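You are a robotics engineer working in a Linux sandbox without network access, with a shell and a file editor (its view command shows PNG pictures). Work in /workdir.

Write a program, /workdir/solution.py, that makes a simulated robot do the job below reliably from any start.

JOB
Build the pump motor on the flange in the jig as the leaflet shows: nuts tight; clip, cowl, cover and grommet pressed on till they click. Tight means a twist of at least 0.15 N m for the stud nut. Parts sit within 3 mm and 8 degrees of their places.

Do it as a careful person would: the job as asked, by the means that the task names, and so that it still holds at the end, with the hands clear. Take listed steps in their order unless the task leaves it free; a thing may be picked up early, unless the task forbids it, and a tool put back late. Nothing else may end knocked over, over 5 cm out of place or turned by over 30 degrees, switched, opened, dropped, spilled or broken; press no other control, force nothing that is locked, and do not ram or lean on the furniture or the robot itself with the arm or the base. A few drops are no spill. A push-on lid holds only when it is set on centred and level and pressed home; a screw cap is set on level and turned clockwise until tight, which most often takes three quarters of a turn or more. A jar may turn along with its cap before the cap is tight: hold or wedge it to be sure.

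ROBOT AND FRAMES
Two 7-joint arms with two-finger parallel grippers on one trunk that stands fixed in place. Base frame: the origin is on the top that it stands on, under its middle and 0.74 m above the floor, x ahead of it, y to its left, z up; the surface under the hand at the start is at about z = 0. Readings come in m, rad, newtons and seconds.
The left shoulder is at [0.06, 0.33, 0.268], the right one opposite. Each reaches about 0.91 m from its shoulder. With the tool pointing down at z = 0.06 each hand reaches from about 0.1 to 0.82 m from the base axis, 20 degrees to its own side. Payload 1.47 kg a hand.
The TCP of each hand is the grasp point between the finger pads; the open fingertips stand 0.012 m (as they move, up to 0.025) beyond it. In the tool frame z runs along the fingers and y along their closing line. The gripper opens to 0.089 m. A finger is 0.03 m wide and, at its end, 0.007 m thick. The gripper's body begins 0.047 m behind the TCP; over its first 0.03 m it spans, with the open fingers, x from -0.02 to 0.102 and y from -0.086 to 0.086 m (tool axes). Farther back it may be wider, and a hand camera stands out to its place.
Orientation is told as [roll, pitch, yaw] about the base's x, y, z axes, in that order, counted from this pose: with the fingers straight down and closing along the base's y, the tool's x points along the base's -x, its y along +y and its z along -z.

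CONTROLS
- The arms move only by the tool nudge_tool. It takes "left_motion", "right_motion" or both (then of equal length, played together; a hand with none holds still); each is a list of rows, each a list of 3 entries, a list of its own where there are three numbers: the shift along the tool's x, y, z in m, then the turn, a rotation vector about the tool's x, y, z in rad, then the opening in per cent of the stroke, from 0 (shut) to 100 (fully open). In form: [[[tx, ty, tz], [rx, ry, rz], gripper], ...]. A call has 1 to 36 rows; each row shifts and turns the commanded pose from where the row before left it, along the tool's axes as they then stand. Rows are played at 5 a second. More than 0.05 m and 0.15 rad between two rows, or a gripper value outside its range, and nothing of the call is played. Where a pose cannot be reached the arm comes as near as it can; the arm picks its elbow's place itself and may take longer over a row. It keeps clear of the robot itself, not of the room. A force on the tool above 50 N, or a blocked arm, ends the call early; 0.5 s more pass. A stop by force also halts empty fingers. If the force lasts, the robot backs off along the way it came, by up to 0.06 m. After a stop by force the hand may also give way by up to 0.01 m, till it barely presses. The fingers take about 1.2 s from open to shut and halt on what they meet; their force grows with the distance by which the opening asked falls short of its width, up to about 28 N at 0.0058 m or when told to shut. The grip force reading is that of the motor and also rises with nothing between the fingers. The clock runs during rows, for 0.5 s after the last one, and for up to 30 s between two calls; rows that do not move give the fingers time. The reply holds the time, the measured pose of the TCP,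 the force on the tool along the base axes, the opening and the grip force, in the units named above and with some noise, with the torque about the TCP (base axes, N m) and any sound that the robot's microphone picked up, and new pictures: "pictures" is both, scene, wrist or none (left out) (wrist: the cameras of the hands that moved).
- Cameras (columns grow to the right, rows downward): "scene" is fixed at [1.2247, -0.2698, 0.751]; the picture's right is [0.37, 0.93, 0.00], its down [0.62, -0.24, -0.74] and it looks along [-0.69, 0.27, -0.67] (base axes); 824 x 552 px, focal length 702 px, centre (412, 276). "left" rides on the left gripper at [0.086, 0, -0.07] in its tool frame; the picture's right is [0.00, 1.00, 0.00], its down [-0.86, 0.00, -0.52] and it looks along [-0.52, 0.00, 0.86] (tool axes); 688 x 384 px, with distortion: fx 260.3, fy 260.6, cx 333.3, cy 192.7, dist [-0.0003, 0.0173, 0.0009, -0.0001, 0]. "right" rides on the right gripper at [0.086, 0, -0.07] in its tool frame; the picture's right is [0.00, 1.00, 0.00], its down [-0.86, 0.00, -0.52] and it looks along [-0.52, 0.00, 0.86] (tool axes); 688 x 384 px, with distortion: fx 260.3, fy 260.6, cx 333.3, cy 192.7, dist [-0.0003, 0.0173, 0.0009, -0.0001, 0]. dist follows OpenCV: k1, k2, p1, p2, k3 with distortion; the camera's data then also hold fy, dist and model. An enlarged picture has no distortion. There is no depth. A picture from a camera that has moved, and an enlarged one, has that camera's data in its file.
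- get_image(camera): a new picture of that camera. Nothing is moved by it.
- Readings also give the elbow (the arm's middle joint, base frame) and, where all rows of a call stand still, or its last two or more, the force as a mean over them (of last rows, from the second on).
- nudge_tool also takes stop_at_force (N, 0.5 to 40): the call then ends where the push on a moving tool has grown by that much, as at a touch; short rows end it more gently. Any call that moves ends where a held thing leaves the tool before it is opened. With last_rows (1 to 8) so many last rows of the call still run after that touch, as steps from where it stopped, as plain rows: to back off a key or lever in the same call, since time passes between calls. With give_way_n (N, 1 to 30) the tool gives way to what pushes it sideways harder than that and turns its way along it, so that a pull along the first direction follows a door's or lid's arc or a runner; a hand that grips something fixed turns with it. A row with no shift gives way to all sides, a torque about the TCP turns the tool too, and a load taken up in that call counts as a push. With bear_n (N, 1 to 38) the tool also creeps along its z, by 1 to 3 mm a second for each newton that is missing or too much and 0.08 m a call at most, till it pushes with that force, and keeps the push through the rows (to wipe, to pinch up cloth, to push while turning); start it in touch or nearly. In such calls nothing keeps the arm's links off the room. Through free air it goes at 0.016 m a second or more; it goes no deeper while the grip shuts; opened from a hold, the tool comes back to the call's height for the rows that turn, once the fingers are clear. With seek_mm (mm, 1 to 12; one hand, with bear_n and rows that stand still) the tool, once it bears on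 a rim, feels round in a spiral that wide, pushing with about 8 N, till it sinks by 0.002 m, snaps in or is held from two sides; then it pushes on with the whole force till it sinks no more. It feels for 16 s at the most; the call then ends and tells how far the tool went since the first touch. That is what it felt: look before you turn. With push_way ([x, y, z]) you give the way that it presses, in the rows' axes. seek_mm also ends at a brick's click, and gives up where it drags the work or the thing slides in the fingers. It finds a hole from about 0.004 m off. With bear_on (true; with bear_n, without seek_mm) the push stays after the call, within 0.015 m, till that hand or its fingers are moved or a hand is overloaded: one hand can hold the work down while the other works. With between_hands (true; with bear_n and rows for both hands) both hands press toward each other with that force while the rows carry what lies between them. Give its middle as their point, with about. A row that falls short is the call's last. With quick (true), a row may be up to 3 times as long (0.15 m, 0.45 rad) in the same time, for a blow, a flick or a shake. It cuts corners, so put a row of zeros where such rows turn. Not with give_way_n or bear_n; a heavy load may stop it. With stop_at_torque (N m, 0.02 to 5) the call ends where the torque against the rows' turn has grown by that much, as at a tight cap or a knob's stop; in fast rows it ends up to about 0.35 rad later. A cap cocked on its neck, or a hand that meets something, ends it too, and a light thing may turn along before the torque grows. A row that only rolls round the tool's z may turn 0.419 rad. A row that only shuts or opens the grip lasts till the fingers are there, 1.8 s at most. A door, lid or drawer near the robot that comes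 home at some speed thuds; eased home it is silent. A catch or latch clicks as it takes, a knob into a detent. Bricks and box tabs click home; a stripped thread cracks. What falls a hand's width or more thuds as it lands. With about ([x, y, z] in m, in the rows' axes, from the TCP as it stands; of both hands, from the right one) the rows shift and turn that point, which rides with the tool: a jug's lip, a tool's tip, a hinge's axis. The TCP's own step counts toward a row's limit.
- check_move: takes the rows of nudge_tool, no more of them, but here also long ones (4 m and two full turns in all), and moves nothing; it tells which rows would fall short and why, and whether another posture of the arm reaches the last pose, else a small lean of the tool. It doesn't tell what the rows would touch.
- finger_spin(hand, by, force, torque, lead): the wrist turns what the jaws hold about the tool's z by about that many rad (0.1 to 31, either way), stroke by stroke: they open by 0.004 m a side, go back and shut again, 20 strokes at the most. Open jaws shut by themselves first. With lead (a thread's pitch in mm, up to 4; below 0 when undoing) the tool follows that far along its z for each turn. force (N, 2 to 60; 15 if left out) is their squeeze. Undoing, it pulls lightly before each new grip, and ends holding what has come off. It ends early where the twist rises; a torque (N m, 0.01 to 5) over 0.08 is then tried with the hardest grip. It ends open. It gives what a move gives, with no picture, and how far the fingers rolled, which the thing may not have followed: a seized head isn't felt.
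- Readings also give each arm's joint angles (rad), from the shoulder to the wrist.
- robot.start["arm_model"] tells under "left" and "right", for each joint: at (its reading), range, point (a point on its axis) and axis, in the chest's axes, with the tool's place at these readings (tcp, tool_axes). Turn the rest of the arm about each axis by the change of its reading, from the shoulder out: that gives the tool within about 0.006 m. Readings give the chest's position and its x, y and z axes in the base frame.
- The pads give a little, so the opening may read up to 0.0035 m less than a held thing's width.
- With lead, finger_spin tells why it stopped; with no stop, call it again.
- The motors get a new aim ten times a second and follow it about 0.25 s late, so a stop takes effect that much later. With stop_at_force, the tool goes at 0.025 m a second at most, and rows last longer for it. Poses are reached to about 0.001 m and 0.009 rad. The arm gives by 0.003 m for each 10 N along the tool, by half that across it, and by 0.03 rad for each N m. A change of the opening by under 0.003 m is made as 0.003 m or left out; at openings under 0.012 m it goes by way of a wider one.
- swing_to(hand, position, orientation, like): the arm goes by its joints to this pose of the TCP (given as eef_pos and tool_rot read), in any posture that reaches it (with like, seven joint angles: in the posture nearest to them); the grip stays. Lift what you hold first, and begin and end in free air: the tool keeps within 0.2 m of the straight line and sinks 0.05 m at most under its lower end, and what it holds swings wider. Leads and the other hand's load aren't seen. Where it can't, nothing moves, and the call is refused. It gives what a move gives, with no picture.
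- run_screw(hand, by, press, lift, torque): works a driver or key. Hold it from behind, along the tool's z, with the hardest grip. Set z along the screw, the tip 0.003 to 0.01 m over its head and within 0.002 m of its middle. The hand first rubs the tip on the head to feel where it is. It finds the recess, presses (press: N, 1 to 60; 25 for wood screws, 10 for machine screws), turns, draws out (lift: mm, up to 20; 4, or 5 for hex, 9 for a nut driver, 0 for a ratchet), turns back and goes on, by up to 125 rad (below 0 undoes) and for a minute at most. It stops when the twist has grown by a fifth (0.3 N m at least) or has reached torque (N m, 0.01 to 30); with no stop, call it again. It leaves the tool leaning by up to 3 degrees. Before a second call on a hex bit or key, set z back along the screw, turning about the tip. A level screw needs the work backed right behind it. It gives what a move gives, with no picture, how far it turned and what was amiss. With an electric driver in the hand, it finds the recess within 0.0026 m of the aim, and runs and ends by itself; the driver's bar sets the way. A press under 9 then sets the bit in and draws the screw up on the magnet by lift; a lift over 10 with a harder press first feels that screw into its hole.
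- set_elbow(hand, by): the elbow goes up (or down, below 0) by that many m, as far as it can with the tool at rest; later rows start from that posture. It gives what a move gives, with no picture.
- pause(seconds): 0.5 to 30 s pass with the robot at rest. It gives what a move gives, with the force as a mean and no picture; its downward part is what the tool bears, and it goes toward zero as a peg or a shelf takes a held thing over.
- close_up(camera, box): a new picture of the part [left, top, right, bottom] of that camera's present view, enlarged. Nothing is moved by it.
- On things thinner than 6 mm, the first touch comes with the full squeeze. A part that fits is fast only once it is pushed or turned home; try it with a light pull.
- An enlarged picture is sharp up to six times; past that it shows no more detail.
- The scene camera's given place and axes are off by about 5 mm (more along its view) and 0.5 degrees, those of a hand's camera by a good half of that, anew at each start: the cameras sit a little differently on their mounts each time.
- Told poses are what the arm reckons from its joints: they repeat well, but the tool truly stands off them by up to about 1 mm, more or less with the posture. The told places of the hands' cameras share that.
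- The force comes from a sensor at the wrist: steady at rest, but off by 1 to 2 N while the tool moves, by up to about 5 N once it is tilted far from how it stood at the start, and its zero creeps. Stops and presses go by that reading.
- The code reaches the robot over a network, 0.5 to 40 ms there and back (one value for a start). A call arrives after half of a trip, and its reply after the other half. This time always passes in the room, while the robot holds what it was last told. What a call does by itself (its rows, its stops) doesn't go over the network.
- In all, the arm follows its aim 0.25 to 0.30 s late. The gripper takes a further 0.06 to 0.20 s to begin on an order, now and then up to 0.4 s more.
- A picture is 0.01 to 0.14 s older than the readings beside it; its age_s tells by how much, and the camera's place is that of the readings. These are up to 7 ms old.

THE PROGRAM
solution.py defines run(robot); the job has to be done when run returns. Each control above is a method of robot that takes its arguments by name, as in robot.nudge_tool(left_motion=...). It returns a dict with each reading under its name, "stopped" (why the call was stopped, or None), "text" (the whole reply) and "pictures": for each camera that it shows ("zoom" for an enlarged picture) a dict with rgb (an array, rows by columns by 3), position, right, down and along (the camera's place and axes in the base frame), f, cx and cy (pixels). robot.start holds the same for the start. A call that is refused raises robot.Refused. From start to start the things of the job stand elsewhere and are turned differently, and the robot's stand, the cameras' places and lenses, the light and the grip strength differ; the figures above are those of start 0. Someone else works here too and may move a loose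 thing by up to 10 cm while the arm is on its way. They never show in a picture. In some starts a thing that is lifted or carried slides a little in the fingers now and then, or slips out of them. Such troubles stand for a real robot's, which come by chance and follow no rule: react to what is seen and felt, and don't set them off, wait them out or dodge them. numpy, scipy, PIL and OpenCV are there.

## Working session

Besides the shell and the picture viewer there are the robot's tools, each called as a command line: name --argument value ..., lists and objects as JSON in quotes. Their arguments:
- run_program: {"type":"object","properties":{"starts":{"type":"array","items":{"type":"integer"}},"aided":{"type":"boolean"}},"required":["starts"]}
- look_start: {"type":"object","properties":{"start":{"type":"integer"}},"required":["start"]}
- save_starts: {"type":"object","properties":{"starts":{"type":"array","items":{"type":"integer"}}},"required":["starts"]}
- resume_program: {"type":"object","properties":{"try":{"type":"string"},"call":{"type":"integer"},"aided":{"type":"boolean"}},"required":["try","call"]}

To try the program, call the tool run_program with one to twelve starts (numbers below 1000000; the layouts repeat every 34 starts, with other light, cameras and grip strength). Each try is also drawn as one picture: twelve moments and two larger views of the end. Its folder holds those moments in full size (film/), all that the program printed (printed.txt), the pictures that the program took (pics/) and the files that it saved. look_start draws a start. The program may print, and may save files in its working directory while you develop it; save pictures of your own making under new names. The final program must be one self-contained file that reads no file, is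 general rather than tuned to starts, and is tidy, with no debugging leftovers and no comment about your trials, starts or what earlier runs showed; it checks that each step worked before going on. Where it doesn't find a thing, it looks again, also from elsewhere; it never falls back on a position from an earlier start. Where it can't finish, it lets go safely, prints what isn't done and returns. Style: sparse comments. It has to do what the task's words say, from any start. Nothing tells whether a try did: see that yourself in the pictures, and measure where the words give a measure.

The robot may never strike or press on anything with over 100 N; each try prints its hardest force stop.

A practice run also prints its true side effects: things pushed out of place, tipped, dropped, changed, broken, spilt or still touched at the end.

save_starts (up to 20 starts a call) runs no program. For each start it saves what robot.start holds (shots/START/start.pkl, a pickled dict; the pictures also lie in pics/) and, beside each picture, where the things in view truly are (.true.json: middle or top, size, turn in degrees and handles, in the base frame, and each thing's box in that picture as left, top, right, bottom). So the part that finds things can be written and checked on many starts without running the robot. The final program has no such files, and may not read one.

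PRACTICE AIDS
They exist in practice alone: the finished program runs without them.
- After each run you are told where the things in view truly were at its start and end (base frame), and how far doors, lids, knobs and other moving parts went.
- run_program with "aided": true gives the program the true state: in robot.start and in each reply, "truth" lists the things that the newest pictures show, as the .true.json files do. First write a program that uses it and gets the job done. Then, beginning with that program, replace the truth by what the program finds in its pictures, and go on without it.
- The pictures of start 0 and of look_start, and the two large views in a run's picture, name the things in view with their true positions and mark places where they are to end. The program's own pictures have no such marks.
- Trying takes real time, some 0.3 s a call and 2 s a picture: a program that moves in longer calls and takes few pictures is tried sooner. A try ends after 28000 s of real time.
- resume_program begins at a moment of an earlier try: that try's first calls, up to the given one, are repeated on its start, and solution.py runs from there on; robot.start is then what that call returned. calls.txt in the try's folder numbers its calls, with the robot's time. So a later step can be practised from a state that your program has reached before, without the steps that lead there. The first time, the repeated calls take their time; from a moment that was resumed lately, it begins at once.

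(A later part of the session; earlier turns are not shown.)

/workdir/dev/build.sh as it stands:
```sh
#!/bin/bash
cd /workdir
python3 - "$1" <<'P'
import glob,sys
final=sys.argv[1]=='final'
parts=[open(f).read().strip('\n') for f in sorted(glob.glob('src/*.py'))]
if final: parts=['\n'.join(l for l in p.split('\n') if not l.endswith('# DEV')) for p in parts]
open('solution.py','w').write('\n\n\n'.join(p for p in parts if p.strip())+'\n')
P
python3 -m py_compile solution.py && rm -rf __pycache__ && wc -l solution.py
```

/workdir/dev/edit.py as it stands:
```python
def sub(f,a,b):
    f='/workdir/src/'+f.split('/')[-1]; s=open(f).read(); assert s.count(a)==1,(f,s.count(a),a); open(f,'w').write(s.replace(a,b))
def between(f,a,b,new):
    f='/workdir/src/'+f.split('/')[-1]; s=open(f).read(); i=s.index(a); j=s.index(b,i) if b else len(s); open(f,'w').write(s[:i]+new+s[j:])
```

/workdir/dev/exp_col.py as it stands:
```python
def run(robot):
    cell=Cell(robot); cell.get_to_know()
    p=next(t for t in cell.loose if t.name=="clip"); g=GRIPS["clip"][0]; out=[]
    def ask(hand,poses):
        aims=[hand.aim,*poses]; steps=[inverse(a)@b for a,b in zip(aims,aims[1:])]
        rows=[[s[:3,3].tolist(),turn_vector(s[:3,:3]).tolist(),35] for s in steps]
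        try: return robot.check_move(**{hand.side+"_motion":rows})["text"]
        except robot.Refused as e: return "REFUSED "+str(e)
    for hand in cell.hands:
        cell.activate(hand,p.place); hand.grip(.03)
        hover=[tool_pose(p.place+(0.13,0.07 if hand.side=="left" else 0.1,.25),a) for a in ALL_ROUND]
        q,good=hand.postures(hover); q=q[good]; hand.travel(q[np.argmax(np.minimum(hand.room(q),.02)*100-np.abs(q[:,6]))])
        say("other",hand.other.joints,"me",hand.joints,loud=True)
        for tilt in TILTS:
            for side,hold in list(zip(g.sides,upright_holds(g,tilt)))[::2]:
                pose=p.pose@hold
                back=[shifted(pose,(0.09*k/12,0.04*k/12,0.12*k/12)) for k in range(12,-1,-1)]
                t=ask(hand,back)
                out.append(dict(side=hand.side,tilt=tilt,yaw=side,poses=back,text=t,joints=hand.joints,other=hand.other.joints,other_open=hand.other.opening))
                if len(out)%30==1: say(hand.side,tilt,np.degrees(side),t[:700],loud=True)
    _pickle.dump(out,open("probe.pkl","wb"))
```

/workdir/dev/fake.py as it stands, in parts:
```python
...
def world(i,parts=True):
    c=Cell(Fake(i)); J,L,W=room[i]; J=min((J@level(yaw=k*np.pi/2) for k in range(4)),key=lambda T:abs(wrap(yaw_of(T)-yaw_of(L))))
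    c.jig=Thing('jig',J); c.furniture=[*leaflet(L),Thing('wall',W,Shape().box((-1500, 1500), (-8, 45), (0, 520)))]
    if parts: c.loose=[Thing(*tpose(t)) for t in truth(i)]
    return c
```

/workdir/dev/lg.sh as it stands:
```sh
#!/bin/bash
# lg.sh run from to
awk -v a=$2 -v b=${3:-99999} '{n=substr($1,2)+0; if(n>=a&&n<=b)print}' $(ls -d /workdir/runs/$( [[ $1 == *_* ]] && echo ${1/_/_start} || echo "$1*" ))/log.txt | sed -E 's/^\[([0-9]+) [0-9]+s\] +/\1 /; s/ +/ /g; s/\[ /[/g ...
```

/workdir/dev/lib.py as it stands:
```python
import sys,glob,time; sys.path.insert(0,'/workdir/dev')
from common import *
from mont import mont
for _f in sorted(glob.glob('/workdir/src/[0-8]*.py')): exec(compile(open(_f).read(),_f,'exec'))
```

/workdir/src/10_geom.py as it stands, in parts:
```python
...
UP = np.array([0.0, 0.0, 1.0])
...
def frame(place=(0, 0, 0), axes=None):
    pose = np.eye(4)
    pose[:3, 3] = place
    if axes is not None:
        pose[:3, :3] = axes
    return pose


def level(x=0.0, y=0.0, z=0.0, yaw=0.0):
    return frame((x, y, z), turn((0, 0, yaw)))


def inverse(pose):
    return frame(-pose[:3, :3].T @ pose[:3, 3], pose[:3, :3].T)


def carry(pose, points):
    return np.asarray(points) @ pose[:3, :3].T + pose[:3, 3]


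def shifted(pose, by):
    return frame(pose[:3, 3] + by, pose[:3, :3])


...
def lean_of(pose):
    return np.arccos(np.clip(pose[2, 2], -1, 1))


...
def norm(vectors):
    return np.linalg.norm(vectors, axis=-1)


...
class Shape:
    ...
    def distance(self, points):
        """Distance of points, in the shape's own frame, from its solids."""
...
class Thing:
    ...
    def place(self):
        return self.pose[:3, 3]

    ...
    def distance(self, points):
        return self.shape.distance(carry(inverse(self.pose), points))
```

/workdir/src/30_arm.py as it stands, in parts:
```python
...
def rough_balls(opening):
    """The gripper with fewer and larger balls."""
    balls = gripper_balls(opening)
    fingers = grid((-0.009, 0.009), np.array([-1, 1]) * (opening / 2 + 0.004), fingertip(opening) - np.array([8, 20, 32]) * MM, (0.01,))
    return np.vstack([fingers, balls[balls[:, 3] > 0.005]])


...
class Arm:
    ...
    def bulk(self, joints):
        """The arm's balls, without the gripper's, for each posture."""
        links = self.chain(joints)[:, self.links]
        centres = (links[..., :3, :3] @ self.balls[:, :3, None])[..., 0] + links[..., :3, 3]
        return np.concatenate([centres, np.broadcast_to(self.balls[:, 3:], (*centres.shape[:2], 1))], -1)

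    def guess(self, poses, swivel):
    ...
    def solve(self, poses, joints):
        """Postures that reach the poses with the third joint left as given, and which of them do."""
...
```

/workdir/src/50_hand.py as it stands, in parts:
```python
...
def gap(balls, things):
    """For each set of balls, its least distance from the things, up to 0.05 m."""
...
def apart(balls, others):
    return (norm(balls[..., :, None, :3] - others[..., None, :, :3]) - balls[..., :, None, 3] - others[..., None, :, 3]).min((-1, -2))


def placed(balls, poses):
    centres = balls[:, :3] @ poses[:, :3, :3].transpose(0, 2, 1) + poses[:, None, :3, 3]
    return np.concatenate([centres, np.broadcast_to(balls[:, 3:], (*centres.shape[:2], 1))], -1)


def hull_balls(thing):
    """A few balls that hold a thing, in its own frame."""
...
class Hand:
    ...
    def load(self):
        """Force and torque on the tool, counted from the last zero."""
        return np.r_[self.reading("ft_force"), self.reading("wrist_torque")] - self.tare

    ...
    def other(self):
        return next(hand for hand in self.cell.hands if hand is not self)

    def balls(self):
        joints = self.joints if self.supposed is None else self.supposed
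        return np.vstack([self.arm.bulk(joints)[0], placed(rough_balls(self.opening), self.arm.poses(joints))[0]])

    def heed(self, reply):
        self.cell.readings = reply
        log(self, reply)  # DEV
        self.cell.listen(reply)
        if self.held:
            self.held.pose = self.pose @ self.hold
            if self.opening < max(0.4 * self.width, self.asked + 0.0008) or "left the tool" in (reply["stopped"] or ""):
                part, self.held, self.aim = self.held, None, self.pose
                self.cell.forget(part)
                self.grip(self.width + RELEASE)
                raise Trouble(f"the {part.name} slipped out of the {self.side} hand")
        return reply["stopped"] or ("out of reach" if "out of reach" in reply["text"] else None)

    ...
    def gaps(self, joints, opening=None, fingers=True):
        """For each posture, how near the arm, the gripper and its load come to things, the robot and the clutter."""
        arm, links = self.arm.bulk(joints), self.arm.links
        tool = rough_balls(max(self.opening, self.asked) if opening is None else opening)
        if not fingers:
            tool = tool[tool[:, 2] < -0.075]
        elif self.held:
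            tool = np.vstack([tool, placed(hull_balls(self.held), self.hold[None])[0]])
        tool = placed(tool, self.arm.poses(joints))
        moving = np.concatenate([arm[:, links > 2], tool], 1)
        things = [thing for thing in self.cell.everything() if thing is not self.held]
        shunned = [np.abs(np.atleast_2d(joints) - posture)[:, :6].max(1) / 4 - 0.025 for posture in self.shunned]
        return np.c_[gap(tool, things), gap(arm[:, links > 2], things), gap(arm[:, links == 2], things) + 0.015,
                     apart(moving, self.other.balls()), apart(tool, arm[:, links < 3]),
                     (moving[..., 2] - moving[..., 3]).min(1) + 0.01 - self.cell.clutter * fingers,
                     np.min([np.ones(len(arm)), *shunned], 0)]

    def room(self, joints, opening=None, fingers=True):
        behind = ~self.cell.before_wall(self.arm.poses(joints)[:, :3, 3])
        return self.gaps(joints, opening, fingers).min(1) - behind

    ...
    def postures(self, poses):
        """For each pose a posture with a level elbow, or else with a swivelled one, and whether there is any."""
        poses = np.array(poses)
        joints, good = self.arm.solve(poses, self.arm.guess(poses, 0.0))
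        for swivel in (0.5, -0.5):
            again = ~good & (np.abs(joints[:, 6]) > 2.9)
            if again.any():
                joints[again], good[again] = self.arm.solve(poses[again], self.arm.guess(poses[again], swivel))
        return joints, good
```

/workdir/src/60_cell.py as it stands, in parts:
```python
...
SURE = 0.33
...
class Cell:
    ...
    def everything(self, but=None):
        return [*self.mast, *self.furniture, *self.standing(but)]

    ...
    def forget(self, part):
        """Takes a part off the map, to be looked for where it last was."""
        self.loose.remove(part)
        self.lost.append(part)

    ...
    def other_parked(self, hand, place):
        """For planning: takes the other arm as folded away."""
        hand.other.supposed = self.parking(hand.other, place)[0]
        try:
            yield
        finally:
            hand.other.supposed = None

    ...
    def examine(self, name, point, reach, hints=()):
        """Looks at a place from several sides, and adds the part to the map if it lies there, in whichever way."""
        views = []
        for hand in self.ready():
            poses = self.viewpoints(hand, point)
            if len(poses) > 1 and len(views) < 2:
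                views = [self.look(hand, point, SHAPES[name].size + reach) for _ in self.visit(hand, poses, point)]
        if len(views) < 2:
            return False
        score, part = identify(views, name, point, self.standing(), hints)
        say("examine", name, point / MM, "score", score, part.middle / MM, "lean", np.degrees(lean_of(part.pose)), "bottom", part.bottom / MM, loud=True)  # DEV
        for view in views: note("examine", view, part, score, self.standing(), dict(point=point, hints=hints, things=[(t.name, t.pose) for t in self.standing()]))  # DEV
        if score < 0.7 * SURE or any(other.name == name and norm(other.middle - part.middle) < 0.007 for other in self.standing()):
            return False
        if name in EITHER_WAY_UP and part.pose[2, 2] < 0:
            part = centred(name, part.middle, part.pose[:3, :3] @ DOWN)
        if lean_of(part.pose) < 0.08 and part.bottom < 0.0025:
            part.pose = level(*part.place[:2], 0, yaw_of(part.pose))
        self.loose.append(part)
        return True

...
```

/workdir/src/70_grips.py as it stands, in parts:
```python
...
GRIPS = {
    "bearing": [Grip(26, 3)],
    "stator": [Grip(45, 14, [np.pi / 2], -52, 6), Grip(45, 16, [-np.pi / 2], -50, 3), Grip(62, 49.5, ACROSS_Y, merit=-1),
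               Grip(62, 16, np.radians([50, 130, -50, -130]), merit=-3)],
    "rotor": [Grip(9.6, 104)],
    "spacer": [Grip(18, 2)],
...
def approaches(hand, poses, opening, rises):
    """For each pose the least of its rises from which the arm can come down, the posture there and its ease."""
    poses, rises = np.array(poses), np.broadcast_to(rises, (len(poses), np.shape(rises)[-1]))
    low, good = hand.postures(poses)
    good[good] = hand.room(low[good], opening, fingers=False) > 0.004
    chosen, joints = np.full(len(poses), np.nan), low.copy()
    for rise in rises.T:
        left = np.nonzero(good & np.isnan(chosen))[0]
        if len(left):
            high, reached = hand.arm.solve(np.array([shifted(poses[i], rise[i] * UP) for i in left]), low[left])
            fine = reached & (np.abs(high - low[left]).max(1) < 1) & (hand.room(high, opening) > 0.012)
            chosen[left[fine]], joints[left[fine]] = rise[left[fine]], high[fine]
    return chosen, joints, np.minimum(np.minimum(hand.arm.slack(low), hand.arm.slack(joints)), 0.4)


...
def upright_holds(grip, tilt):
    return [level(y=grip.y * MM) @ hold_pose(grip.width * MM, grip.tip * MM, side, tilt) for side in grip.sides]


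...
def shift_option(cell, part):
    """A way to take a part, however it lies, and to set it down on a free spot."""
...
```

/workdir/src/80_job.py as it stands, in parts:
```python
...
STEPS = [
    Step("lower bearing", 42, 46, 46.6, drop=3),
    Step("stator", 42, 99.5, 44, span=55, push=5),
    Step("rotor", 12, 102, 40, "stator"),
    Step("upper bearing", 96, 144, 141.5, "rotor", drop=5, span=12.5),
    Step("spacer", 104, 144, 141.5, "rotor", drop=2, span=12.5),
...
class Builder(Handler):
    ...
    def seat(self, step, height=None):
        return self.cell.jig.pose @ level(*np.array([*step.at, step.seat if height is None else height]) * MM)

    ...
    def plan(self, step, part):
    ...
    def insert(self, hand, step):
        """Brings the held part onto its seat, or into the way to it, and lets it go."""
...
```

run_program --starts '[12]'

```text
start 12: the program crashed; ended at 56 s after 72 calls; force stops 0; side effects: none; picture: runs/032_start12/film.png
truly, at the start (base frame, m): motor bearing middle [0.752, -0.113, 0.004], turned -180.0 degrees; motor stator middle [0.837, 0.015, 0.03], turned -8.0 degrees; motor rotor middle [0.6, -0.136, 0.066], turned -121.0 degrees; motor bearing middle [0.435, 0.187, 0.004], turned -97.0 degrees; bearing spacer middle [0.725, -0.2, 0.004], turned 166.0 degrees; rear shield middle [0.267, -0.123, 0.01], turned -4.0 degrees; dust seal middle [0.647, 0.015, 0.004], turned -14.0 degrees; motor fan middle [0.467, 0.099, 0.006], turned 120.0 degrees; motor capacitor middle [0.619, -0.063, 0.019], turned 11.0 degrees; connector block middle [0.5, -0.125, 0.018], turned 172.0 degrees; stud nut middle [0.504, -0.065, 0.007], turned 116.0 degrees; stud nut middle [0.398, -0.208, 0.007], turned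 79.0 degrees; stud nut middle [0.519, -0.001, 0.007], turned 101.0 degrees; fan clip middle [0.029, -0.234, 0.006], turned -100.0 degrees; motor cowl middle [0.25, 0.01, 0.023], turned 1.0 degrees; box cover middle [0.321, 0.141, 0.013], turned -10.0 degrees
truly, at the end (base frame, m): motor bearing middle [0.752, -0.113, 0.004], turned -180.0 degrees; motor stator middle [0.837, 0.015, 0.03], turned -8.0 degrees; motor rotor middle [0.6, -0.136, 0.066], turned -121.0 degrees; motor bearing middle [0.435, 0.187, 0.004], turned -97.0 degrees; bearing spacer middle [0.725, -0.2, 0.004], turned 166.0 degrees; rear shield middle [0.267, -0.123, 0.01], turned -4.0 degrees; dust seal middle [0.647, 0.015, 0.004], turned -14.0 degrees; motor fan middle [0.467, 0.099, 0.006], turned 120.0 degrees; motor capacitor middle [0.619, -0.063, 0.019], turned 11.0 degrees; connector block middle [0.5, -0.125, 0.018], turned 172.0 degrees; stud nut middle [0.504, -0.065, 0.007], turned 116.0 degrees; stud nut middle [0.398, -0.208, 0.007], turned 79.0 degrees; stud nut middle [0.519, -0.001, 0.007], turned 101.0 degrees; fan clip middle [0.029, -0.234, 0.006], turned -100.0 degrees; motor cowl middle [0.25, 0.01, 0.023], turned 1.0 degrees; box cover middle [0.321, 0.141, 0.013], turned -10.0 degrees
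[64 75s] survey []
Traceback (most recent call last):
  File "solution.py", line 2397, in run
    q,good=hand.postures(hover); q=q[good]; hand.travel(q[np.argmax(np.minimum(hand.room(q),.02)*100-np.abs(q[:,6]))])
                                            ~~~~~~~~~~~^^^^^^^^^^^^^^^^^^^^^^^^^^^^^^^^^^^^^^^^^^^^^^^^^^^^^^^^^^^^^^^
  File "solution.py", line 1300, in travel
    self.swing(joints)
    ~~~~~~~~~~^^^^^^^^
  File "solution.py", line 1295, in swing
    self.swing(goal, splits - 1)
    ~~~~~~~~~~^^^^^^^^^^^^^^^^^^
  File "solution.py", line 1295, in swing
    self.swing(goal, splits - 1)
    ~~~~~~~~~~^^^^^^^^^^^^^^^^^^
  File "solution.py", line 1295, in swing
    self.swing(goal, splits - 1)
    ~~~~~~~~~~^^^^^^^^^^^^^^^^^^
  File "solution.py", line 1293, in swing
    raise Trouble(f"the {self.side} arm cannot swing there")
<run_path>.Trouble: the left arm cannot swing there
```

```bash
cd /workdir && W=200 dev/lg.sh 032_12 64 | cut -c1-200; sed -i 's/hover=\[tool_pose(p.place+(0.13,0.07 if hand.side=="left" else 0.1,.25),a)/hover=[tool_pose(p.place+(0.24,0.1,.25),a)/' dev/exp_col.py; dev/build.sh && cat dev/exp_col.py >> solution.py
```

```text
64 confirm clip 0.68 [38.12 -243.8 0.06] moved [0.64 -1.06 0.06] 0.0
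64 survey []
65 r t 48.7 p [533.1 -258.7 347.] err [0.26 -0.02 -0.03] a [-0. -0. -0.] F [-0.1 0. 0.3] w 88.9/0N T [0. -0.02 0.01]
66 l t 50.5 p [533.2 401.8 347.2] err [0.42 0.29 0.13] a [0. -0.1 -0.1] F [0.2 0. 0.2] w 30.4/0N T [0.01 0.04 0.01]
67 l t 52.8 p [471.7 46.9 300.9] err [1.09 1.69 0.48] a [-0.2 -0. 0.1] F [0. 0.1 -0.4] w 30.4/0N T [-0.01 -0.01 0.01]
68 refused [1.36 0.14 0. 1.81 -0. 1.19 0.31]
69 l t 54.7 p [343.9 -92.3 275.8] err [1.28 0.05 0.09] a [0.1 0.1 0.1] F [0. 0. 0.2] w 30.4/0N T [0. 0.01 0.01]
70 refused [1.36 0.14 0. 1.81 -0. 1.19 0.31]
71 l t 55.7 p [262. -141.5 262.2] err [1.44 -0. -1.08] a [0.3 -0.2 -0.] F [0.2 0.2 0.1] w 30.4/0N T [-0.02 0.04 0.]
72 refused [1.36 0.14 0. 1.81 -0. 1.19 0.31]
2385 solution.py
```

run_program --starts '[12]' --aided true

```text
start 12: the program ran to its end; ended at 67 s after 241 calls; force stops 0; side effects: none; picture: runs/033_start12/film.png
truly, at the start (base frame, m): motor bearing middle [0.752, -0.113, 0.004], turned -180.0 degrees; motor stator middle [0.837, 0.015, 0.03], turned -8.0 degrees; motor rotor middle [0.6, -0.136, 0.066], turned -121.0 degrees; motor bearing middle [0.435, 0.187, 0.004], turned -97.0 degrees; bearing spacer middle [0.725, -0.2, 0.004], turned 166.0 degrees; rear shield middle [0.267, -0.123, 0.01], turned -4.0 degrees; dust seal middle [0.647, 0.015, 0.004], turned -14.0 degrees; motor fan middle [0.467, 0.099, 0.006], turned 120.0 degrees; motor capacitor middle [0.619, -0.063, 0.019], turned 11.0 degrees; connector block middle [0.5, -0.125, 0.018], turned 172.0 degrees; stud nut middle [0.504, -0.065, 0.007], turned 116.0 degrees; stud nut middle [0.398, -0.208, 0.007], turned 79.0 degrees; stud nut middle [0.519, -0.001, 0.007], turned 101.0 degrees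; fan clip middle [0.029, -0.234, 0.006], turned -100.0 degrees; motor cowl middle [0.25, 0.01, 0.023], turned 1.0 degrees; box cover middle [0.321, 0.141, 0.013], turned -10.0 degrees
truly, at the end (base frame, m): motor bearing middle [0.752, -0.113, 0.004], turned -180.0 degrees; motor stator middle [0.837, 0.015, 0.03], turned -8.0 degrees; motor rotor middle [0.6, -0.136, 0.066], turned -121.0 degrees; motor bearing middle [0.435, 0.187, 0.004], turned -97.0 degrees; bearing spacer middle [0.725, -0.2, 0.004], turned 166.0 degrees; rear shield middle [0.267, -0.123, 0.01], turned -4.0 degrees; dust seal middle [0.647, 0.015, 0.004], turned -14.0 degrees; motor fan middle [0.467, 0.099, 0.006], turned 120.0 degrees; motor capacitor middle [0.619, -0.063, 0.019], turned 11.0 degrees; connector block middle [0.5, -0.125, 0.018], turned 172.0 degrees; stud nut middle [0.504, -0.065, 0.007], turned 116.0 degrees; stud nut middle [0.398, -0.208, 0.007], turned 79.0 degrees; stud nut middle [0.519, -0.001, 0.007], turned 101.0 degrees; fan clip middle [0.029, -0.234, 0.006], turned -100.0 degrees; motor cowl middle [0.25, 0.01, 0.023], turned 1.0 degrees; box cover middle [0.321, 0.141, 0.013], turned -10.0 degrees
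[65 69s] survey []
[69 76s] other [-1.05  0.01  1.05  1.7  -0.    1.44  1.58] me [ 1.03  0.16  0.11  1.79 -0.02  1.2   0.1 ]
[69 77s] left 0 0.0 left hand would fall short: row 1, 2, 3, 4, 5, 6, 7, 8, 9, 10, 11, 12, 13 (row 1: the arm would meet the other arm; short by 0.051 m and 0.297 rad; no clear posture reaches the last pose from here)
[69 91s] left -0.26 180.0 left hand would fall short: row 1, 2, 3, 4, 5, 6, 7, 8, 9, 10, 11, 12, 13 (row 1: the arm would meet the other arm; short by 0.124 m and 1.379 rad; no clear posture reaches the last pose from here)
[69 105s] left 0.78 0.0 left hand would fall short: row 2, 3, 4, 5, 6, 7, 8, 9, 10, 11, 12, 13 (row 2: the arm would meet the other arm; short by 0.005 m and 0.0 rad; no clear posture reaches the last pose from here)
[73 122s] other [ 0.1   0.   -0.69  1.7   0.    1.44  1.57] me [ 0.06 -0.78  0.51  2.54  0.36  1.32  2.7 ]
[73 124s] right 0 180.0 right hand would fall short: row 1, 2, 3, 4, 5, 6, 7, 8, 9, 10, 11, 12, 13 (row 1: the arm would meet the robot's body; short by 0.096 m and 0.384 rad; no clear posture reaches the last pose from here)
[73 131s] right 0.52 0.0 right hand would fall short: row 2, 3, 4, 5, 6, 7, 8, 9, 10, 11, 12, 13 (row 2: the arm would meet the robot's body; short by 0.009 m and 0.0 rad; no clear posture reaches the last pose from here)
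[73 140s] right 0.78 180.0 right hand would fall short: row 1, 2, 3, 4, 5, 6, 7, 8, 9, 10, 11, 12, 13 (row 1: the arm would meet the robot's body; short by 0.033 m and 0.192 rad; no clear posture reaches the last pose from here)
```

```bash
cd /workdir && ls runs | tail -3 && python3 - <<'P'
import pickle,re,collections,numpy as np
o=pickle.load(open('runs/033_start12/probe.pkl','rb'))
c=collections.Counter()
for r in o:
    t=re.sub(r'[-\d.]+(, [-\d.]+)*','#',r['text']); c[(r['side'],t[:260])]+=1
for k,v in c.most_common(): print(v,k)
for side in ('left','right'):
  for tilt in sorted({r['tilt'] for r in o}):
    print(side,'%5.2f'%tilt,[ (int(m[1]) if (m:=re.search(r'short: row (\d+)',r['text'])) else 'ok', '' if 'no clear' in r['text'] else '*') for r in o if r['side']==side and r['tilt']==tilt])
P
```

```text
031_start9
032_start12
033_start12
71 ('right', "right hand would fall short: row # (row #: the arm would meet the robot's body; short by # m and # rad; no clear posture reaches the last pose from here)")
66 ('left', 'left hand would fall short: row # (row #: the arm would meet the other arm; short by # m and # rad; no clear posture reaches the last pose from here)')
11 ('left', "left hand would fall short: row # (row #: the arm would meet the robot's body; short by # m and # rad; no clear posture reaches the last pose from here)")
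6 ('right', 'right hand would fall short: row # (row #: joint # at its end (# is at the shoulder); short by # m and # rad; no clear posture reaches the last pose from here)')
3 ('left', "left hand would fall short: row # (row #: the arm would meet the robot's body; short by # m and # rad; another posture of the arm reaches the last pose)")
3 ('right', "right hand would fall short: row # (row #: the arm would meet the robot's body; short by # m and # rad; no clear posture reaches the last pose from here; it does with the tool turned by [#] rad about the base axes)")
2 ('left', 'left hand would fall short: row # (row #: the arm would meet the other arm; short by # m and # rad; no clear posture reaches the last pose from here; it does with the tool turned by [#] rad about the base axes)')
2 ('right', "right hand would fall short: row # (row #: the arm would meet the robot's body; short by # m and # rad; another posture of the arm reaches the last pose)")
1 ('left', 'every row is in reach')
1 ('left', "left hand would fall short: row # (row #: the arm would meet the robot's body; short by # m and # rad; no clear posture reaches the last pose from here; it does with the tool turned by [#] rad about the base axes)")
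1 ('right', 'right hand would fall short: row # (row #: joint # at its end (# is at the shoulder); short by # m and # rad; another posture of the arm reaches the last pose)')
1 ('right', 'every row is in reach')
left -0.50 [(1, ''), (10, ''), (10, ''), (12, '*'), (3, ''), (1, ''), (1, ''), (1, ''), (1, ''), (1, ''), (1, ''), (1, '')]
left -0.26 [(1, ''), (2, ''), (1, ''), (3, ''), (1, ''), (1, ''), (1, ''), (1, ''), (1, ''), (1, ''), (1, ''), (1, '')]
left  0.00 [(1, ''), (1, ''), (1, ''), (1, ''), (1, ''), (1, ''), (1, ''), (1, ''), (1, ''), (1, ''), (1, ''), (1, '')]
left  0.26 [(1, ''), (1, ''), (1, ''), (1, ''), (1, ''), (1, ''), (1, ''), (1, ''), (1, ''), (1, ''), (1, ''), (1, '')]
left  0.52 [(1, ''), (1, ''), (1, ''), (1, ''), (1, ''), (1, ''), (1, ''), (1, ''), (1, ''), (1, ''), (1, ''), (2, '')]
left  0.78 [(2, ''), (1, ''), (1, ''), (1, ''), (1, ''), (1, ''), (1, ''), (11, ''), (11, ''), (12, '*'), (11, ''), (10, '')]
left  0.95 [(2, ''), (1, ''), (1, ''), (1, ''), (1, ''), (1, ''), (9, ''), (11, ''), (12, '*'), ('ok', '*'), (3, ''), (11, '')]
right -0.50 [(6, ''), (10, ''), (1, ''), (1, '*'), (1, ''), (1, ''), (1, ''), (1, ''), (1, ''), (1, ''), (1, ''), (4, '')]
right -0.26 [(5, ''), (9, ''), (1, ''), (1, ''), (1, ''), (1, ''), (1, ''), (1, ''), (1, ''), (1, ''), (2, ''), (4, '')]
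right  0.00 [(5, ''), (5, ''), (1, ''), (1, ''), (1, ''), (1, ''), (1, ''), (1, ''), (1, ''), (1, ''), (5, ''), (3, '')]
right  0.26 [(4, ''), (1, ''), (1, ''), (1, ''), (1, ''), (1, ''), (1, ''), (1, ''), (1, ''), (3, ''), (6, ''), (4, '')]
right  0.52 [(2, ''), (1, ''), (1, ''), (1, ''), (1, ''), (1, ''), (1, ''), (1, ''), (5, ''), (6, ''), (7, ''), (5, '')]
right  0.78 [(2, ''), (1, ''), (1, ''), (1, ''), (1, ''), (1, ''), (1, ''), (3, ''), (10, ''), (12, '*'), (11, ''), (10, '')]
right  0.95 [(1, ''), (1, ''), (1, ''), (1, ''), (1, ''), (1, ''), (1, ''), (3, ''), (7, '*'), ('ok', '*'), (3, ''), (11, '')]
```

```bash
cd /workdir && cat > /tmp/e3.py <<'E'
import sys,re; sys.path.insert(0,'/workdir/dev')
from fake import *
np.set_printoptions(suppress=True,linewidth=200,precision=2)
o=pickle.load(open('runs/033_start12/probe.pkl','rb'))
c=world(12); H={h.side:h for h in c.hands}
for r in o:
    m=re.search(r'short: row (\d+)',r['text']); k=int(m[1]) if m else 14
    if k<2: continue
    h=H[r['side']]; short=float(re.search(r'short by ([\d.]+)',r['text'])[1]) if m else 0
    a,b=r['poses'][k-2],r['poses'][min(k-1,12)]; f=max(1-short/0.0129,0)
    pose=frame(a[:3,3]+(b[:3,3]-a[:3,3])*f,a[:3,:3])
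    best=None
    for sw in (0,.4,-.4,.8,-.8,1.2,-1.2,1.6,-1.6):
        q,g=h.arm.solve(pose[None],h.arm.guess(pose[None],sw))
        if g[0]: best=q; break
    tool=placed(rough_balls(.03),pose[None])[0]
    own=h.arm.bulk(best if best is not None else h.joints)[0]; L=h.arm.links
    oth=h.other.arm.bulk(np.array(r['other']))[0]
    def near(A,B):
        d=norm(A[:,None,:3]-B[None,:,:3])-A[:,None,3]-B[None,:,3]; i,j=np.unravel_index(d.argmin(),d.shape); return d.min()*1e3,i,j
    col=(oth if r['side']=='left' else own)
    mv=np.vstack([tool,own[L>4]]) if best is not None else tool
    d,i,j=near(mv,col[L<3]); 
    mast_d=min((t.distance(mv[:,:3])-mv[:,3]).min() for t in c.mast)*1e3
    why=re.search(r': ([^;:]*);',r['text'])[1][-12:] if m else 'ok'
    loc=carry(inverse(pose),mv[i,:3])*1e3
    print(r['side'][0],'%5.2f %3d row %2d'%(r['tilt'],round(np.degrees(r['yaw'])),k),'%-12s'%why,'col %3.0f'%d,'ball',loc.round().astype(int),'r%.0f'%(mv[i,3]*1e3),'vs link',L[L<3][j],'z%.0f'%(col[L<3][j][2]*1e3),'mast %3.0f'%mast_d,'sw',sw if best is not None else None)
E
python3 /tmp/e3.py
```

```text
l -0.26  30 row  2 he other arm col -10 ball [   0   15 -120] r40 vs link 2 z268 mast 132 sw 0
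l -0.26  90 row  3 he other arm col  -7 ball [ -42    0 -112] r19 vs link 2 z268 mast  84 sw 0
l  0.52 330 row  2 he other arm col -12 ball [ 93   0 -81] r21 vs link 2 z268 mast  69 sw 0
l -0.50  30 row 10 robot's body col   1 ball [   0    0 -210] r50 vs link 2 z268 mast 116 sw 0
l -0.50  60 row 10 robot's body col  10 ball [-9 19 17] r10 vs link 0 z80 mast  60 sw 0
l -0.50  90 row 12 robot's body col   9 ball [-9 19 17] r10 vs link 0 z27 mast  55 sw 0.4
l -0.50 120 row  3 robot's body col  16 ball [-42   0 -93] r19 vs link 2 z268 mast  63 sw 0
l  0.78   0 row  2 he other arm col  -4 ball [  0  58 -59] r12 vs link 0 z188 mast  55 sw 0
l  0.78 210 row 11 robot's body col   7 ball [  9 -19  17] r10 vs link 0 z27 mast  95 sw 0
l  0.78 240 row 11 robot's body col  11 ball [  9 -19  17] r10 vs link 0 z80 mast  33 sw 0
l  0.78 270 row 12 robot's body col  10 ball [ 93   0 -81] r21 vs link 0 z188 mast -13 sw 0
l  0.78 300 row 11 robot's body col  11 ball [ 9 19 17] r10 vs link 0 z80 mast  -5 sw 0
l  0.78 330 row 10 robot's body col   8 ball [ 9 19 17] r10 vs link 0 z80 mast  20 sw 0
l  0.95   0 row  2 robot's body col  -4 ball [  0  58 -59] r12 vs link 0 z188 mast  40 sw 0
l  0.95 180 row  9 robot's body col  14 ball [  9 -19  17] r10 vs link 0 z80 mast 138 sw 0
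l  0.95 210 row 11 robot's body col   7 ball [  9 -19  17] r10 vs link 0 z27 mast  89 sw 0
l  0.95 240 row 12 robot's body col   7 ball [  9 -19  17] r10 vs link 0 z27 mast  31 sw 0
l  0.95 270 row 14 ok           col   7 ball [  9 -19  17] r10 vs link 0 z27 mast -70 sw 0
l  0.95 300 row  3 robot's body col  23 ball [ 93   0 -81] r21 vs link 2 z268 mast -16 sw 0
l  0.95 330 row 11 robot's body col   9 ball [ 9 19 17] r10 vs link 0 z80 mast   4 sw 0
r  0.00   0 row  5 he shoulder) col   3 ball [  0  58 -60] r12 vs link 0 z188 mast 127 sw None
r  0.00  30 row  5 he shoulder) col  11 ball [   0    0 -160] r52 vs link 1 z268 mast 131 sw None
r  0.00 300 row  5 he shoulder) col  11 ball [   0    0 -160] r52 vs link 1 z268 mast 152 sw None
r  0.00 330 row  3 robot's body col   6 ball [  0  58 -60] r12 vs link 0 z188 mast 149 sw None
r  0.26   0 row  4 robot's body col  -6 ball [   0    0 -160] r52 vs link 2 z268 mast 127 sw None
r  0.26 270 row  3 robot's body col  -1 ball [ 93   0 -81] r21 vs link 1 z268 mast 131 sw None
r  0.26 300 row  6 robot's body col  11 ball [ 93   0 -81] r21 vs link 0 z188 mast 128 sw None
r  0.26 330 row  4 robot's body col   5 ball [  0  58 -60] r12 vs link 0 z188 mast 135 sw None
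r -0.26   0 row  5 robot's body col   8 ball [  0  58 -60] r12 vs link 0 z188 mast 129 sw None
r -0.26  30 row  9 he shoulder) col  10 ball [ -6  39 -61] r15 vs link 0 z134 mast 122 sw None
r -0.26 300 row  2 robot's body col  14 ball [   0   15 -120] r40 vs link 1 z268 mast 153 sw None
r -0.26 330 row  4 robot's body col  -1 ball [  0  58 -60] r12 vs link 0 z188 mast 150 sw None
r  0.52   0 row  2 robot's body col -20 ball [   0    0 -160] r52 vs link 2 z268 mast 128 sw None
r  0.52 240 row  5 robot's body col   7 ball [ 93   0 -81] r21 vs link 1 z268 mast 120 sw -0.4
r  0.52 270 row  6 robot's body col   5 ball [ 93   0 -81] r21 vs link 0 z188 mast  94 sw -0.8
r  0.52 300 row  7 robot's body col   8 ball [ 93   0 -81] r21 vs link 0 z188 mast  60 sw -1.2
r  0.52 330 row  5 robot's body col  -3 ball [   0    0 -160] r52 vs link 2 z268 mast 113 sw None
r -0.50   0 row  6 robot's body col  13 ball [  0  58 -60] r12 vs link 0 z134 mast 130 sw None
r -0.50  30 row 10 robot's body col   8 ball [-9 19 17] r10 vs link 0 z80 mast 117 sw None
r -0.50 330 row  4 robot's body col   2 ball [  0  58 -60] r12 vs link 0 z188 mast 149 sw None
r  0.78   0 row  2 robot's body col -36 ball [   0    0 -160] r52 vs link 2 z268 mast 122 sw None
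r  0.78 210 row  3 robot's body col  46 ball [  9 -19  17] r10 vs link 0 z134 mast 117 sw 0
r  0.78 240 row 10 robot's body col  12 ball [  9 -19  17] r10 vs link 0 z80 mast  69 sw -0.4
r  0.78 270 row 12 robot's body col  10 ball [ 93   0 -81] r21 vs link 0 z188 mast  23 sw 1.2
r  0.78 300 row 11 robot's body col  11 ball [ 9 19 17] r10 vs link 0 z80 mast  -5 sw 0.4
r  0.78 330 row 10 robot's body col  -6 ball [ 93   0 -81] r21 vs link 2 z259 mast -13 sw 1.6
r  0.95 210 row  3 robot's body col  49 ball [  9 -19  17] r10 vs link 0 z134 mast 114 sw -0.4
r  0.95 240 row  7 robot's body col  -5 ball [ 93   0 -81] r21 vs link 2 z268 mast  71 sw 1.6
r  0.95 270 row 14 ok           col   7 ball [  9 -19  17] r10 vs link 0 z27 mast -11 sw 0.8
r  0.95 300 row  3 robot's body col  43 ball [ 9 19 17] r10 vs link 0 z134 mast -17 sw 0
r  0.95 330 row 11 robot's body col   9 ball [ 9 19 17] r10 vs link 0 z80 mast  39 sw 1.2
```

```bash
cd /workdir && cat > /tmp/e2.py <<'E'
import sys; sys.path.insert(0,'/workdir/dev')
from fake import *
c=world(12); b=Builder(c); name='clip'
for h in c.hands: h.calibrated=True
for st in STEPS:
    if st.name==name: break
    if st.label.startswith('tight'): continue
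    p=next(p for p in c.loose if p.name==st.name); c.forget(p); p.pose=b.seat(st); c.built.append(p)
p=next(p for p in c.loose if p.name==name); p.pose=level(*p.place)
g=GRIPS[name][0]
np.set_printoptions(suppress=True,linewidth=200,precision=2)
for h in c.hands:
  with c.other_parked(h,p.place):
    print(h.side,'other',h.other.supposed)
    for tilt in (.26,-.26,.52,-.5,.78,.95):
      for w in (.03,.024):
        poses=np.array([p.pose@x for x in upright_holds(g,tilt)])
        res=[]
        for sw in np.arange(-1.6,1.61,.4):
            q,good=h.arm.solve(poses,h.arm.guess(poses,sw))
            q2,good2=h.arm.solve(np.array([shifted(x,.065*UP) for x in poses]),q); good&=good2
            if good.any():
                G=np.minimum(h.gaps(q[good],w,True),h.gaps(q2[good],w,True)); G0=np.minimum(h.gaps(q[good],w,False),h.gaps(q2[good],w,False))
                for k,i in enumerate(np.nonzero(good)[0]):
                    res.append((min(G[k,3],G[k,4],G0[k,:3].min()+.006),sw,i*15,(np.r_[G0[k,:3],G[k,3:5]]*1e3).round(),q[i]))
        res.sort(key=lambda r:-r[0])
        for r in res[:1]+[r for r in res if abs(r[1])<.01][:1]: print('  tilt',tilt,w,'min %.0f sw %.1f side %d'%(r[0]*1e3,r[1],r[2]),r[3],r[4])
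h=c.hands[0]; h.other.supposed=np.array([-1.05,0,1.05,1.7,0,1.44,1.58]); print(h.gaps(np.array([1.36,.14,0,1.81,0,1.19,.31]),.03)*1e3)
E
python3 /tmp/e2.py
```

```text
left other [-1.5   0.    1.5   1.7   0.    1.44  1.57]
  tilt 0.26 0.03 min -1 sw -0.0 side 345 [ 50.  26.  65.  -1. 404.] [ 1.69  0.58 -0.    1.87 -0.41  0.7   1.75]
  tilt 0.26 0.03 min -1 sw -0.0 side 345 [ 50.  26.  65.  -1. 404.] [ 1.69  0.58 -0.    1.87 -0.41  0.7   1.75]
  tilt 0.26 0.024 min -1 sw -0.0 side 345 [ 50.  26.  65.  -1. 404.] [ 1.69  0.58 -0.    1.87 -0.41  0.7   1.75]
  tilt 0.26 0.024 min -1 sw -0.0 side 345 [ 50.  26.  65.  -1. 404.] [ 1.69  0.58 -0.    1.87 -0.41  0.7   1.75]
  tilt -0.26 0.03 min 8 sw 1.6 side 150 [ 50.  50.  65.   8. 341.] [ 0.65  1.59  1.6   1.85 -1.82  1.7  -1.18]
  tilt -0.26 0.03 min 8 sw -0.0 side 150 [ 50.  26.  65.   8. 400.] [ 1.68  0.55 -0.    1.94 -0.43  0.59 -1.63]
  tilt -0.26 0.024 min 10 sw 1.6 side 60 [ 50.  50.  65.  10. 315.] [ 0.42  1.7   1.6   1.96 -1.75  1.4  -2.86]
  tilt -0.26 0.024 min 10 sw -0.0 side 150 [ 50.  26.  65.  10. 400.] [ 1.68  0.55 -0.    1.94 -0.43  0.59 -1.63]
  tilt 0.52 0.03 min 7 sw 1.2 side 225 [ 50.  50.  65.   7. 313.] [ 0.36  1.21  1.2   2.06 -1.34  0.57 -0.1 ]
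  tilt 0.52 0.03 min 7 sw -0.0 side 225 [ 50.  50.  65.   7. 381.] [ 1.59  0.5  -0.    2.08  1.13  0.39 -1.79]
  tilt 0.52 0.024 min 8 sw 1.2 side 225 [ 50.  50.  65.   8. 313.] [ 0.36  1.21  1.2   2.06 -1.34  0.57 -0.1 ]
  tilt 0.52 0.024 min 8 sw -0.0 side 225 [ 50.  50.  65.   8. 381.] [ 1.59  0.5  -0.    2.08  1.13  0.39 -1.79]
  tilt -0.5 0.03 min 16 sw 1.2 side 105 [ 45.  45.  65.  16. 301.] [ 0.54  1.02  1.2   2.11 -1.82  0.88 -1.64]
  tilt -0.5 0.03 min 16 sw -0.0 side 105 [ 45.  45.  65.  16. 367.] [ 1.55  0.49 -0.    2.12 -1.26  0.12 -1.67]
  tilt -0.5 0.024 min 16 sw 1.2 side 105 [ 45.  45.  65.  16. 301.] [ 0.54  1.02  1.2   2.11 -1.82  0.88 -1.64]
  tilt -0.5 0.024 min 16 sw -0.0 side 105 [ 45.  45.  65.  16. 367.] [ 1.55  0.49 -0.    2.12 -1.26  0.12 -1.67]
  tilt 0.78 0.03 min 12 sw 0.8 side 315 [ 50.   6.  65.  12. 326.] [ 1.09  0.7   0.8   2.09 -1.76  1.03  2.3 ]
  tilt 0.78 0.03 min 9 sw -0.0 side 225 [ 50.  41.  65.   9. 369.] [ 1.5   0.5  -0.    2.11  1.64  0.56 -2.35]
  tilt 0.78 0.024 min 12 sw 0.8 side 315 [ 50.   6.  65.  13. 326.] [ 1.09  0.7   0.8   2.09 -1.76  1.03  2.3 ]
  tilt 0.78 0.024 min 11 sw -0.0 side 225 [ 50.  41.  65.  11. 369.] [ 1.5   0.5  -0.    2.11  1.64  0.56 -2.35]
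  tilt 0.95 0.03 min 15 sw -1.6 side 315 [ 42.  16.  65.  15. 322.] [ 2.87  1.75 -1.6   1.78 -1.78 -0.75 -2.67]
  tilt 0.95 0.03 min 11 sw -0.0 side 240 [ 33.   8.  65.  11. 332.] [ 1.5   0.48 -0.    2.21  2.24  0.61 -2.71]
  tilt 0.95 0.024 min 16 sw -1.6 side 315 [ 42.  16.  65.  16. 322.] [ 2.87  1.75 -1.6   1.78 -1.78 -0.75 -2.67]
  tilt 0.95 0.024 min 14 sw -0.0 side 210 [ 50.  50.  65.  14. 379.] [ 1.35  0.6  -0.    2.02  1.47  0.9  -2.49]
right other [-0.15 -0.86  0.    2.31 -0.    1.69 -1.57]
  tilt 0.78 0.03 min 11 sw -1.2 side 255 [ 39.  27.  39. 190.  11.] [ 2.7  -0.11 -1.2   2.88  0.07  1.06 -2.97]
  tilt 0.78 0.024 min 12 sw -1.2 side 255 [ 39.  27.  39. 190.  12.] [ 2.7  -0.11 -1.2   2.88  0.07  1.06 -2.97]
  tilt 0.95 0.03 min 11 sw -1.2 side 240 [ 33.  17.  52. 189.  11.] [ 2.67  0.49 -1.2   2.74  0.64  1.37  2.84]
  tilt 0.95 0.024 min 13 sw -1.2 side 240 [ 33.  17.  52. 189.  13.] [ 2.67  0.49 -1.2   2.74  0.64  1.37  2.84]
[[  50.     50.     65.     12.97  381.41  186.85 1000.  ]]
```

```bash
cd /workdir && python3 - <<'P'
import sys; sys.path.insert(0,'dev')
from edit import sub, between
between('50_hand.py','    def balls(self):','    def heed(','''    def balls(self, berth=0.0):
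        """The balls of the arm and the gripper; those beyond the shoulder are made wider by the berth."""
        joints = self.joints if self.supposed is None else self.supposed
        balls = np.vstack([self.arm.bulk(joints)[0], placed(rough_balls(self.opening), self.arm.poses(joints))[0]])
        balls[:, 3] += berth
        balls[np.nonzero(self.arm.links < 3)[0], 3] -= berth
        return balls

''')
between('50_hand.py','''        tool = rough_balls(max(self.opening''','''    def room(self''','''        balls = rough_balls(max(self.opening, self.asked) if opening is None else opening)
        if fingers and self.held:
            balls = np.vstack([balls, placed(hull_balls(self.held), self.hold[None])[0]])
        whole = placed(balls, self.arm.poses(joints))
        tool, limbs = whole[:, fingers | (balls[:, 2] < -0.075)], arm[:, links > 2]
        things = [thing for thing in self.cell.everything() if thing is not self.held]
        robot = np.c_[apart(np.hstack([limbs, whole]), self.other.balls(0.012)), apart(whole, arm[:, links < 3])]
        bottom = (np.hstack([limbs, tool]) @ (0, 0, 1, -1)).min(1)
        shunned = [np.abs(np.atleast_2d(joints) - posture)[:, :6].max(1) / 4 - 0.025 for posture in self.shunned]
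        return np.c_[gap(tool, things), gap(limbs, things), gap(arm[:, links == 2], things) + 0.015, robot - 0.008 * (not fingers),
                     bottom + 0.01 - self.cell.clutter * fingers, np.min([np.ones(len(arm)), *shunned], 0)]

''')
sub('50_hand.py','''        for swivel in (0.5, -0.5):
            again = ~good & (np.abs(joints[:, 6]) > 2.9)
''','''        close = norm(poses[:, :2, 3] - self.arm.shoulder[:2]) < 0.18
        for swivel in (0.5, -0.5, 1.2, -1.2):
            again = ~good & (close | (np.abs(joints[:, 6]) > 2.9) & (abs(swivel) < 1))
''')
sub('70_grips.py','''            chosen[left[fine]], joints''','''            for share in (0.33, 0.67):
                fine[fine] = hand.room((low[left] * share + high * (1 - share))[fine], opening, fingers=False) > 0.004
            chosen[left[fine]], joints''')
sub('60_cell.py','if score < 0.7 * SURE or any','if score < 0.8 * SURE or any')
P
dev/build.sh; cat > dev/t9.py <<'E'
from fake import *
np.set_printoptions(suppress=True,linewidth=200,precision=2)
i,name=int(sys.argv[1]),sys.argv[2]
c=world(i); b=Builder(c)
for h in c.hands: h.calibrated=True
c.active=c.hands[0]
for st in STEPS:
    if st.name==name: break
    if st.label.startswith('tight'): continue
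    p=next(p for p in c.loose if p.name==st.name); c.forget(p); p.pose=b.seat(st); c.built.append(p)
p=next(p for p in c.loose if p.name==name); c.loose=[p]
places=[p.place[:2].copy()]+[np.array([.06,-.33])+r*np.array([np.cos(a),np.sin(a)]) for r in (.102,.125) for a in np.radians([-90,-45,0,45,90,135])]+[.087*np.array([np.cos(a),np.sin(a)]) for a in np.radians([0,-45,-90])]
for xy in places:
    p.pose=level(*xy,0,.3); t0=time.time()
    r=b.plan(st,p); how='plan'
    if not r: r=shift_option(c,p); how='shift'
    print(xy.round(3),how,r and (r.hand.side,'tilt %.0f'%np.degrees(np.pi-lean_of(r.pose)),'rise %.2f'%r.rise,r.joints),'%.0fs'%(time.time()-t0),flush=True)
E
cd dev && (python3 t9.py 12 cowl > /tmp/b.txt 2>&1 &); python3 t9.py 12 clip; sleep 20; cat /tmp/b.txt
```

```text
2390 solution.py
[ 0.03 -0.23] shift ('left', 'tilt 29', 'rise 0.06', array([ 1.59,  0.32,  0.  ,  2.21, -0.85,  0.2 , -2.02])) 1s
[ 0.06 -0.43] shift None 3s
[ 0.13 -0.4 ] shift None 3s
[ 0.16 -0.33] shift None 3s
[ 0.13 -0.26] shift ('left', 'tilt 29', 'rise 0.06', array([1.42, 0.4 , 0.  , 2.05, 0.83, 0.4 , 1.78])) 2s
[ 0.06 -0.23] shift ('left', 'tilt 45', 'rise 0.06', array([ 1.53,  0.3 ,  0.  ,  2.22,  1.8 ,  0.37, -2.2 ])) 2s
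[-0.01 -0.26] shift ('left', 'tilt 15', 'rise 0.06', array([ 1.7 ,  0.42,  0.  ,  1.99, -0.09,  0.48, -2.9 ])) 2s
[ 0.06 -0.46] shift None 3s
[ 0.15 -0.42] shift None 3s
[ 0.18 -0.33] shift None 3s
[ 0.15 -0.24] plan ('left', 'tilt 15', 'rise 0.06', array([1.36, 0.44, 0.  , 1.92, 0.35, 0.66, 1.93])) 1s
[ 0.06 -0.2 ] plan ('left', 'tilt 0', 'rise 0.06', array([ 1.57,  0.39,  0.  ,  1.95, -0.  ,  0.8 , -2.58])) 0s
[-0.03 -0.24] plan ('left', 'tilt 0', 'rise 0.06', array([ 1.72,  0.51,  0.  ,  1.75, -0.  ,  0.88, -1.64])) 0s
[0.09 0.  ] shift None 3s
[ 0.06 -0.06] plan ('left', 'tilt 30', 'rise 0.13', array([ 1.35,  0.08,  0.  ,  2.16,  0.4 ,  1.29, -2.47])) 1s
[ 0.   -0.09] shift ('right', 'tilt 45', 'rise 0.09', array([ 2.44, -0.44,  0.  ,  2.91, -0.83,  1.14,  2.42])) 1s
[0.25 0.01] plan ('left', 'tilt 0', 'rise 0.04', array([ 1.04, -0.06,  0.  ,  2.58, -0.  ,  0.62, -1.81])) 1s
[ 0.06 -0.43] shift None 3s
[ 0.13 -0.4 ] shift None 3s
[ 0.16 -0.33] shift None 3s
[ 0.13 -0.26] shift ('left', 'tilt 29', 'rise 0.04', array([1.42, 0.42, 0.  , 2.04, 0.84, 0.39, 1.76])) 2s
[ 0.06 -0.23] shift ('left', 'tilt 29', 'rise 0.04', array([1.63, 0.32, 0.  , 2.25, 0.8 , 0.11, 2.21])) 2s
[-0.01 -0.26] shift ('left', 'tilt 15', 'rise 0.05', array([ 1.72,  0.42,  0.  ,  1.99, -0.24,  0.5 , -2.5 ])) 3s
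[ 0.06 -0.46] shift None 3s
[ 0.15 -0.42] shift None 3s
[ 0.18 -0.33] shift None 3s
[ 0.15 -0.24] plan ('left', 'tilt 15', 'rise 0.04', array([1.34, 0.6 , 0.  , 1.62, 0.27, 1.06, 0.97])) 1s
[ 0.06 -0.2 ] plan ('left', 'tilt 0', 'rise 0.04', array([ 1.57,  0.4 ,  0.  ,  1.96, -0.  ,  0.79, -2.58])) 0s
[-0.03 -0.24] plan ('left', 'tilt 0', 'rise 0.04', array([ 1.72,  0.52,  0.  ,  1.76, -0.  ,  0.86, -1.64])) 0s
[0.09 0.  ] plan ('left', 'tilt 30', 'rise 0.11', array([ 1.2 , -0.25,  0.  ,  2.54,  0.55,  1.1 , -2.23])) 1s
[ 0.06 -0.06] plan ('left', 'tilt 15', 'rise 0.11', array([1.53, 0.02, 0.  , 2.2 , 0.07, 1.17, 0.22])) 1s
[ 0.   -0.09] shift ('left', 'tilt 8', 'rise 0.12', array([1.65, 0.01, 0.  , 2.24, 0.12, 0.98, 0.83])) 2s
```

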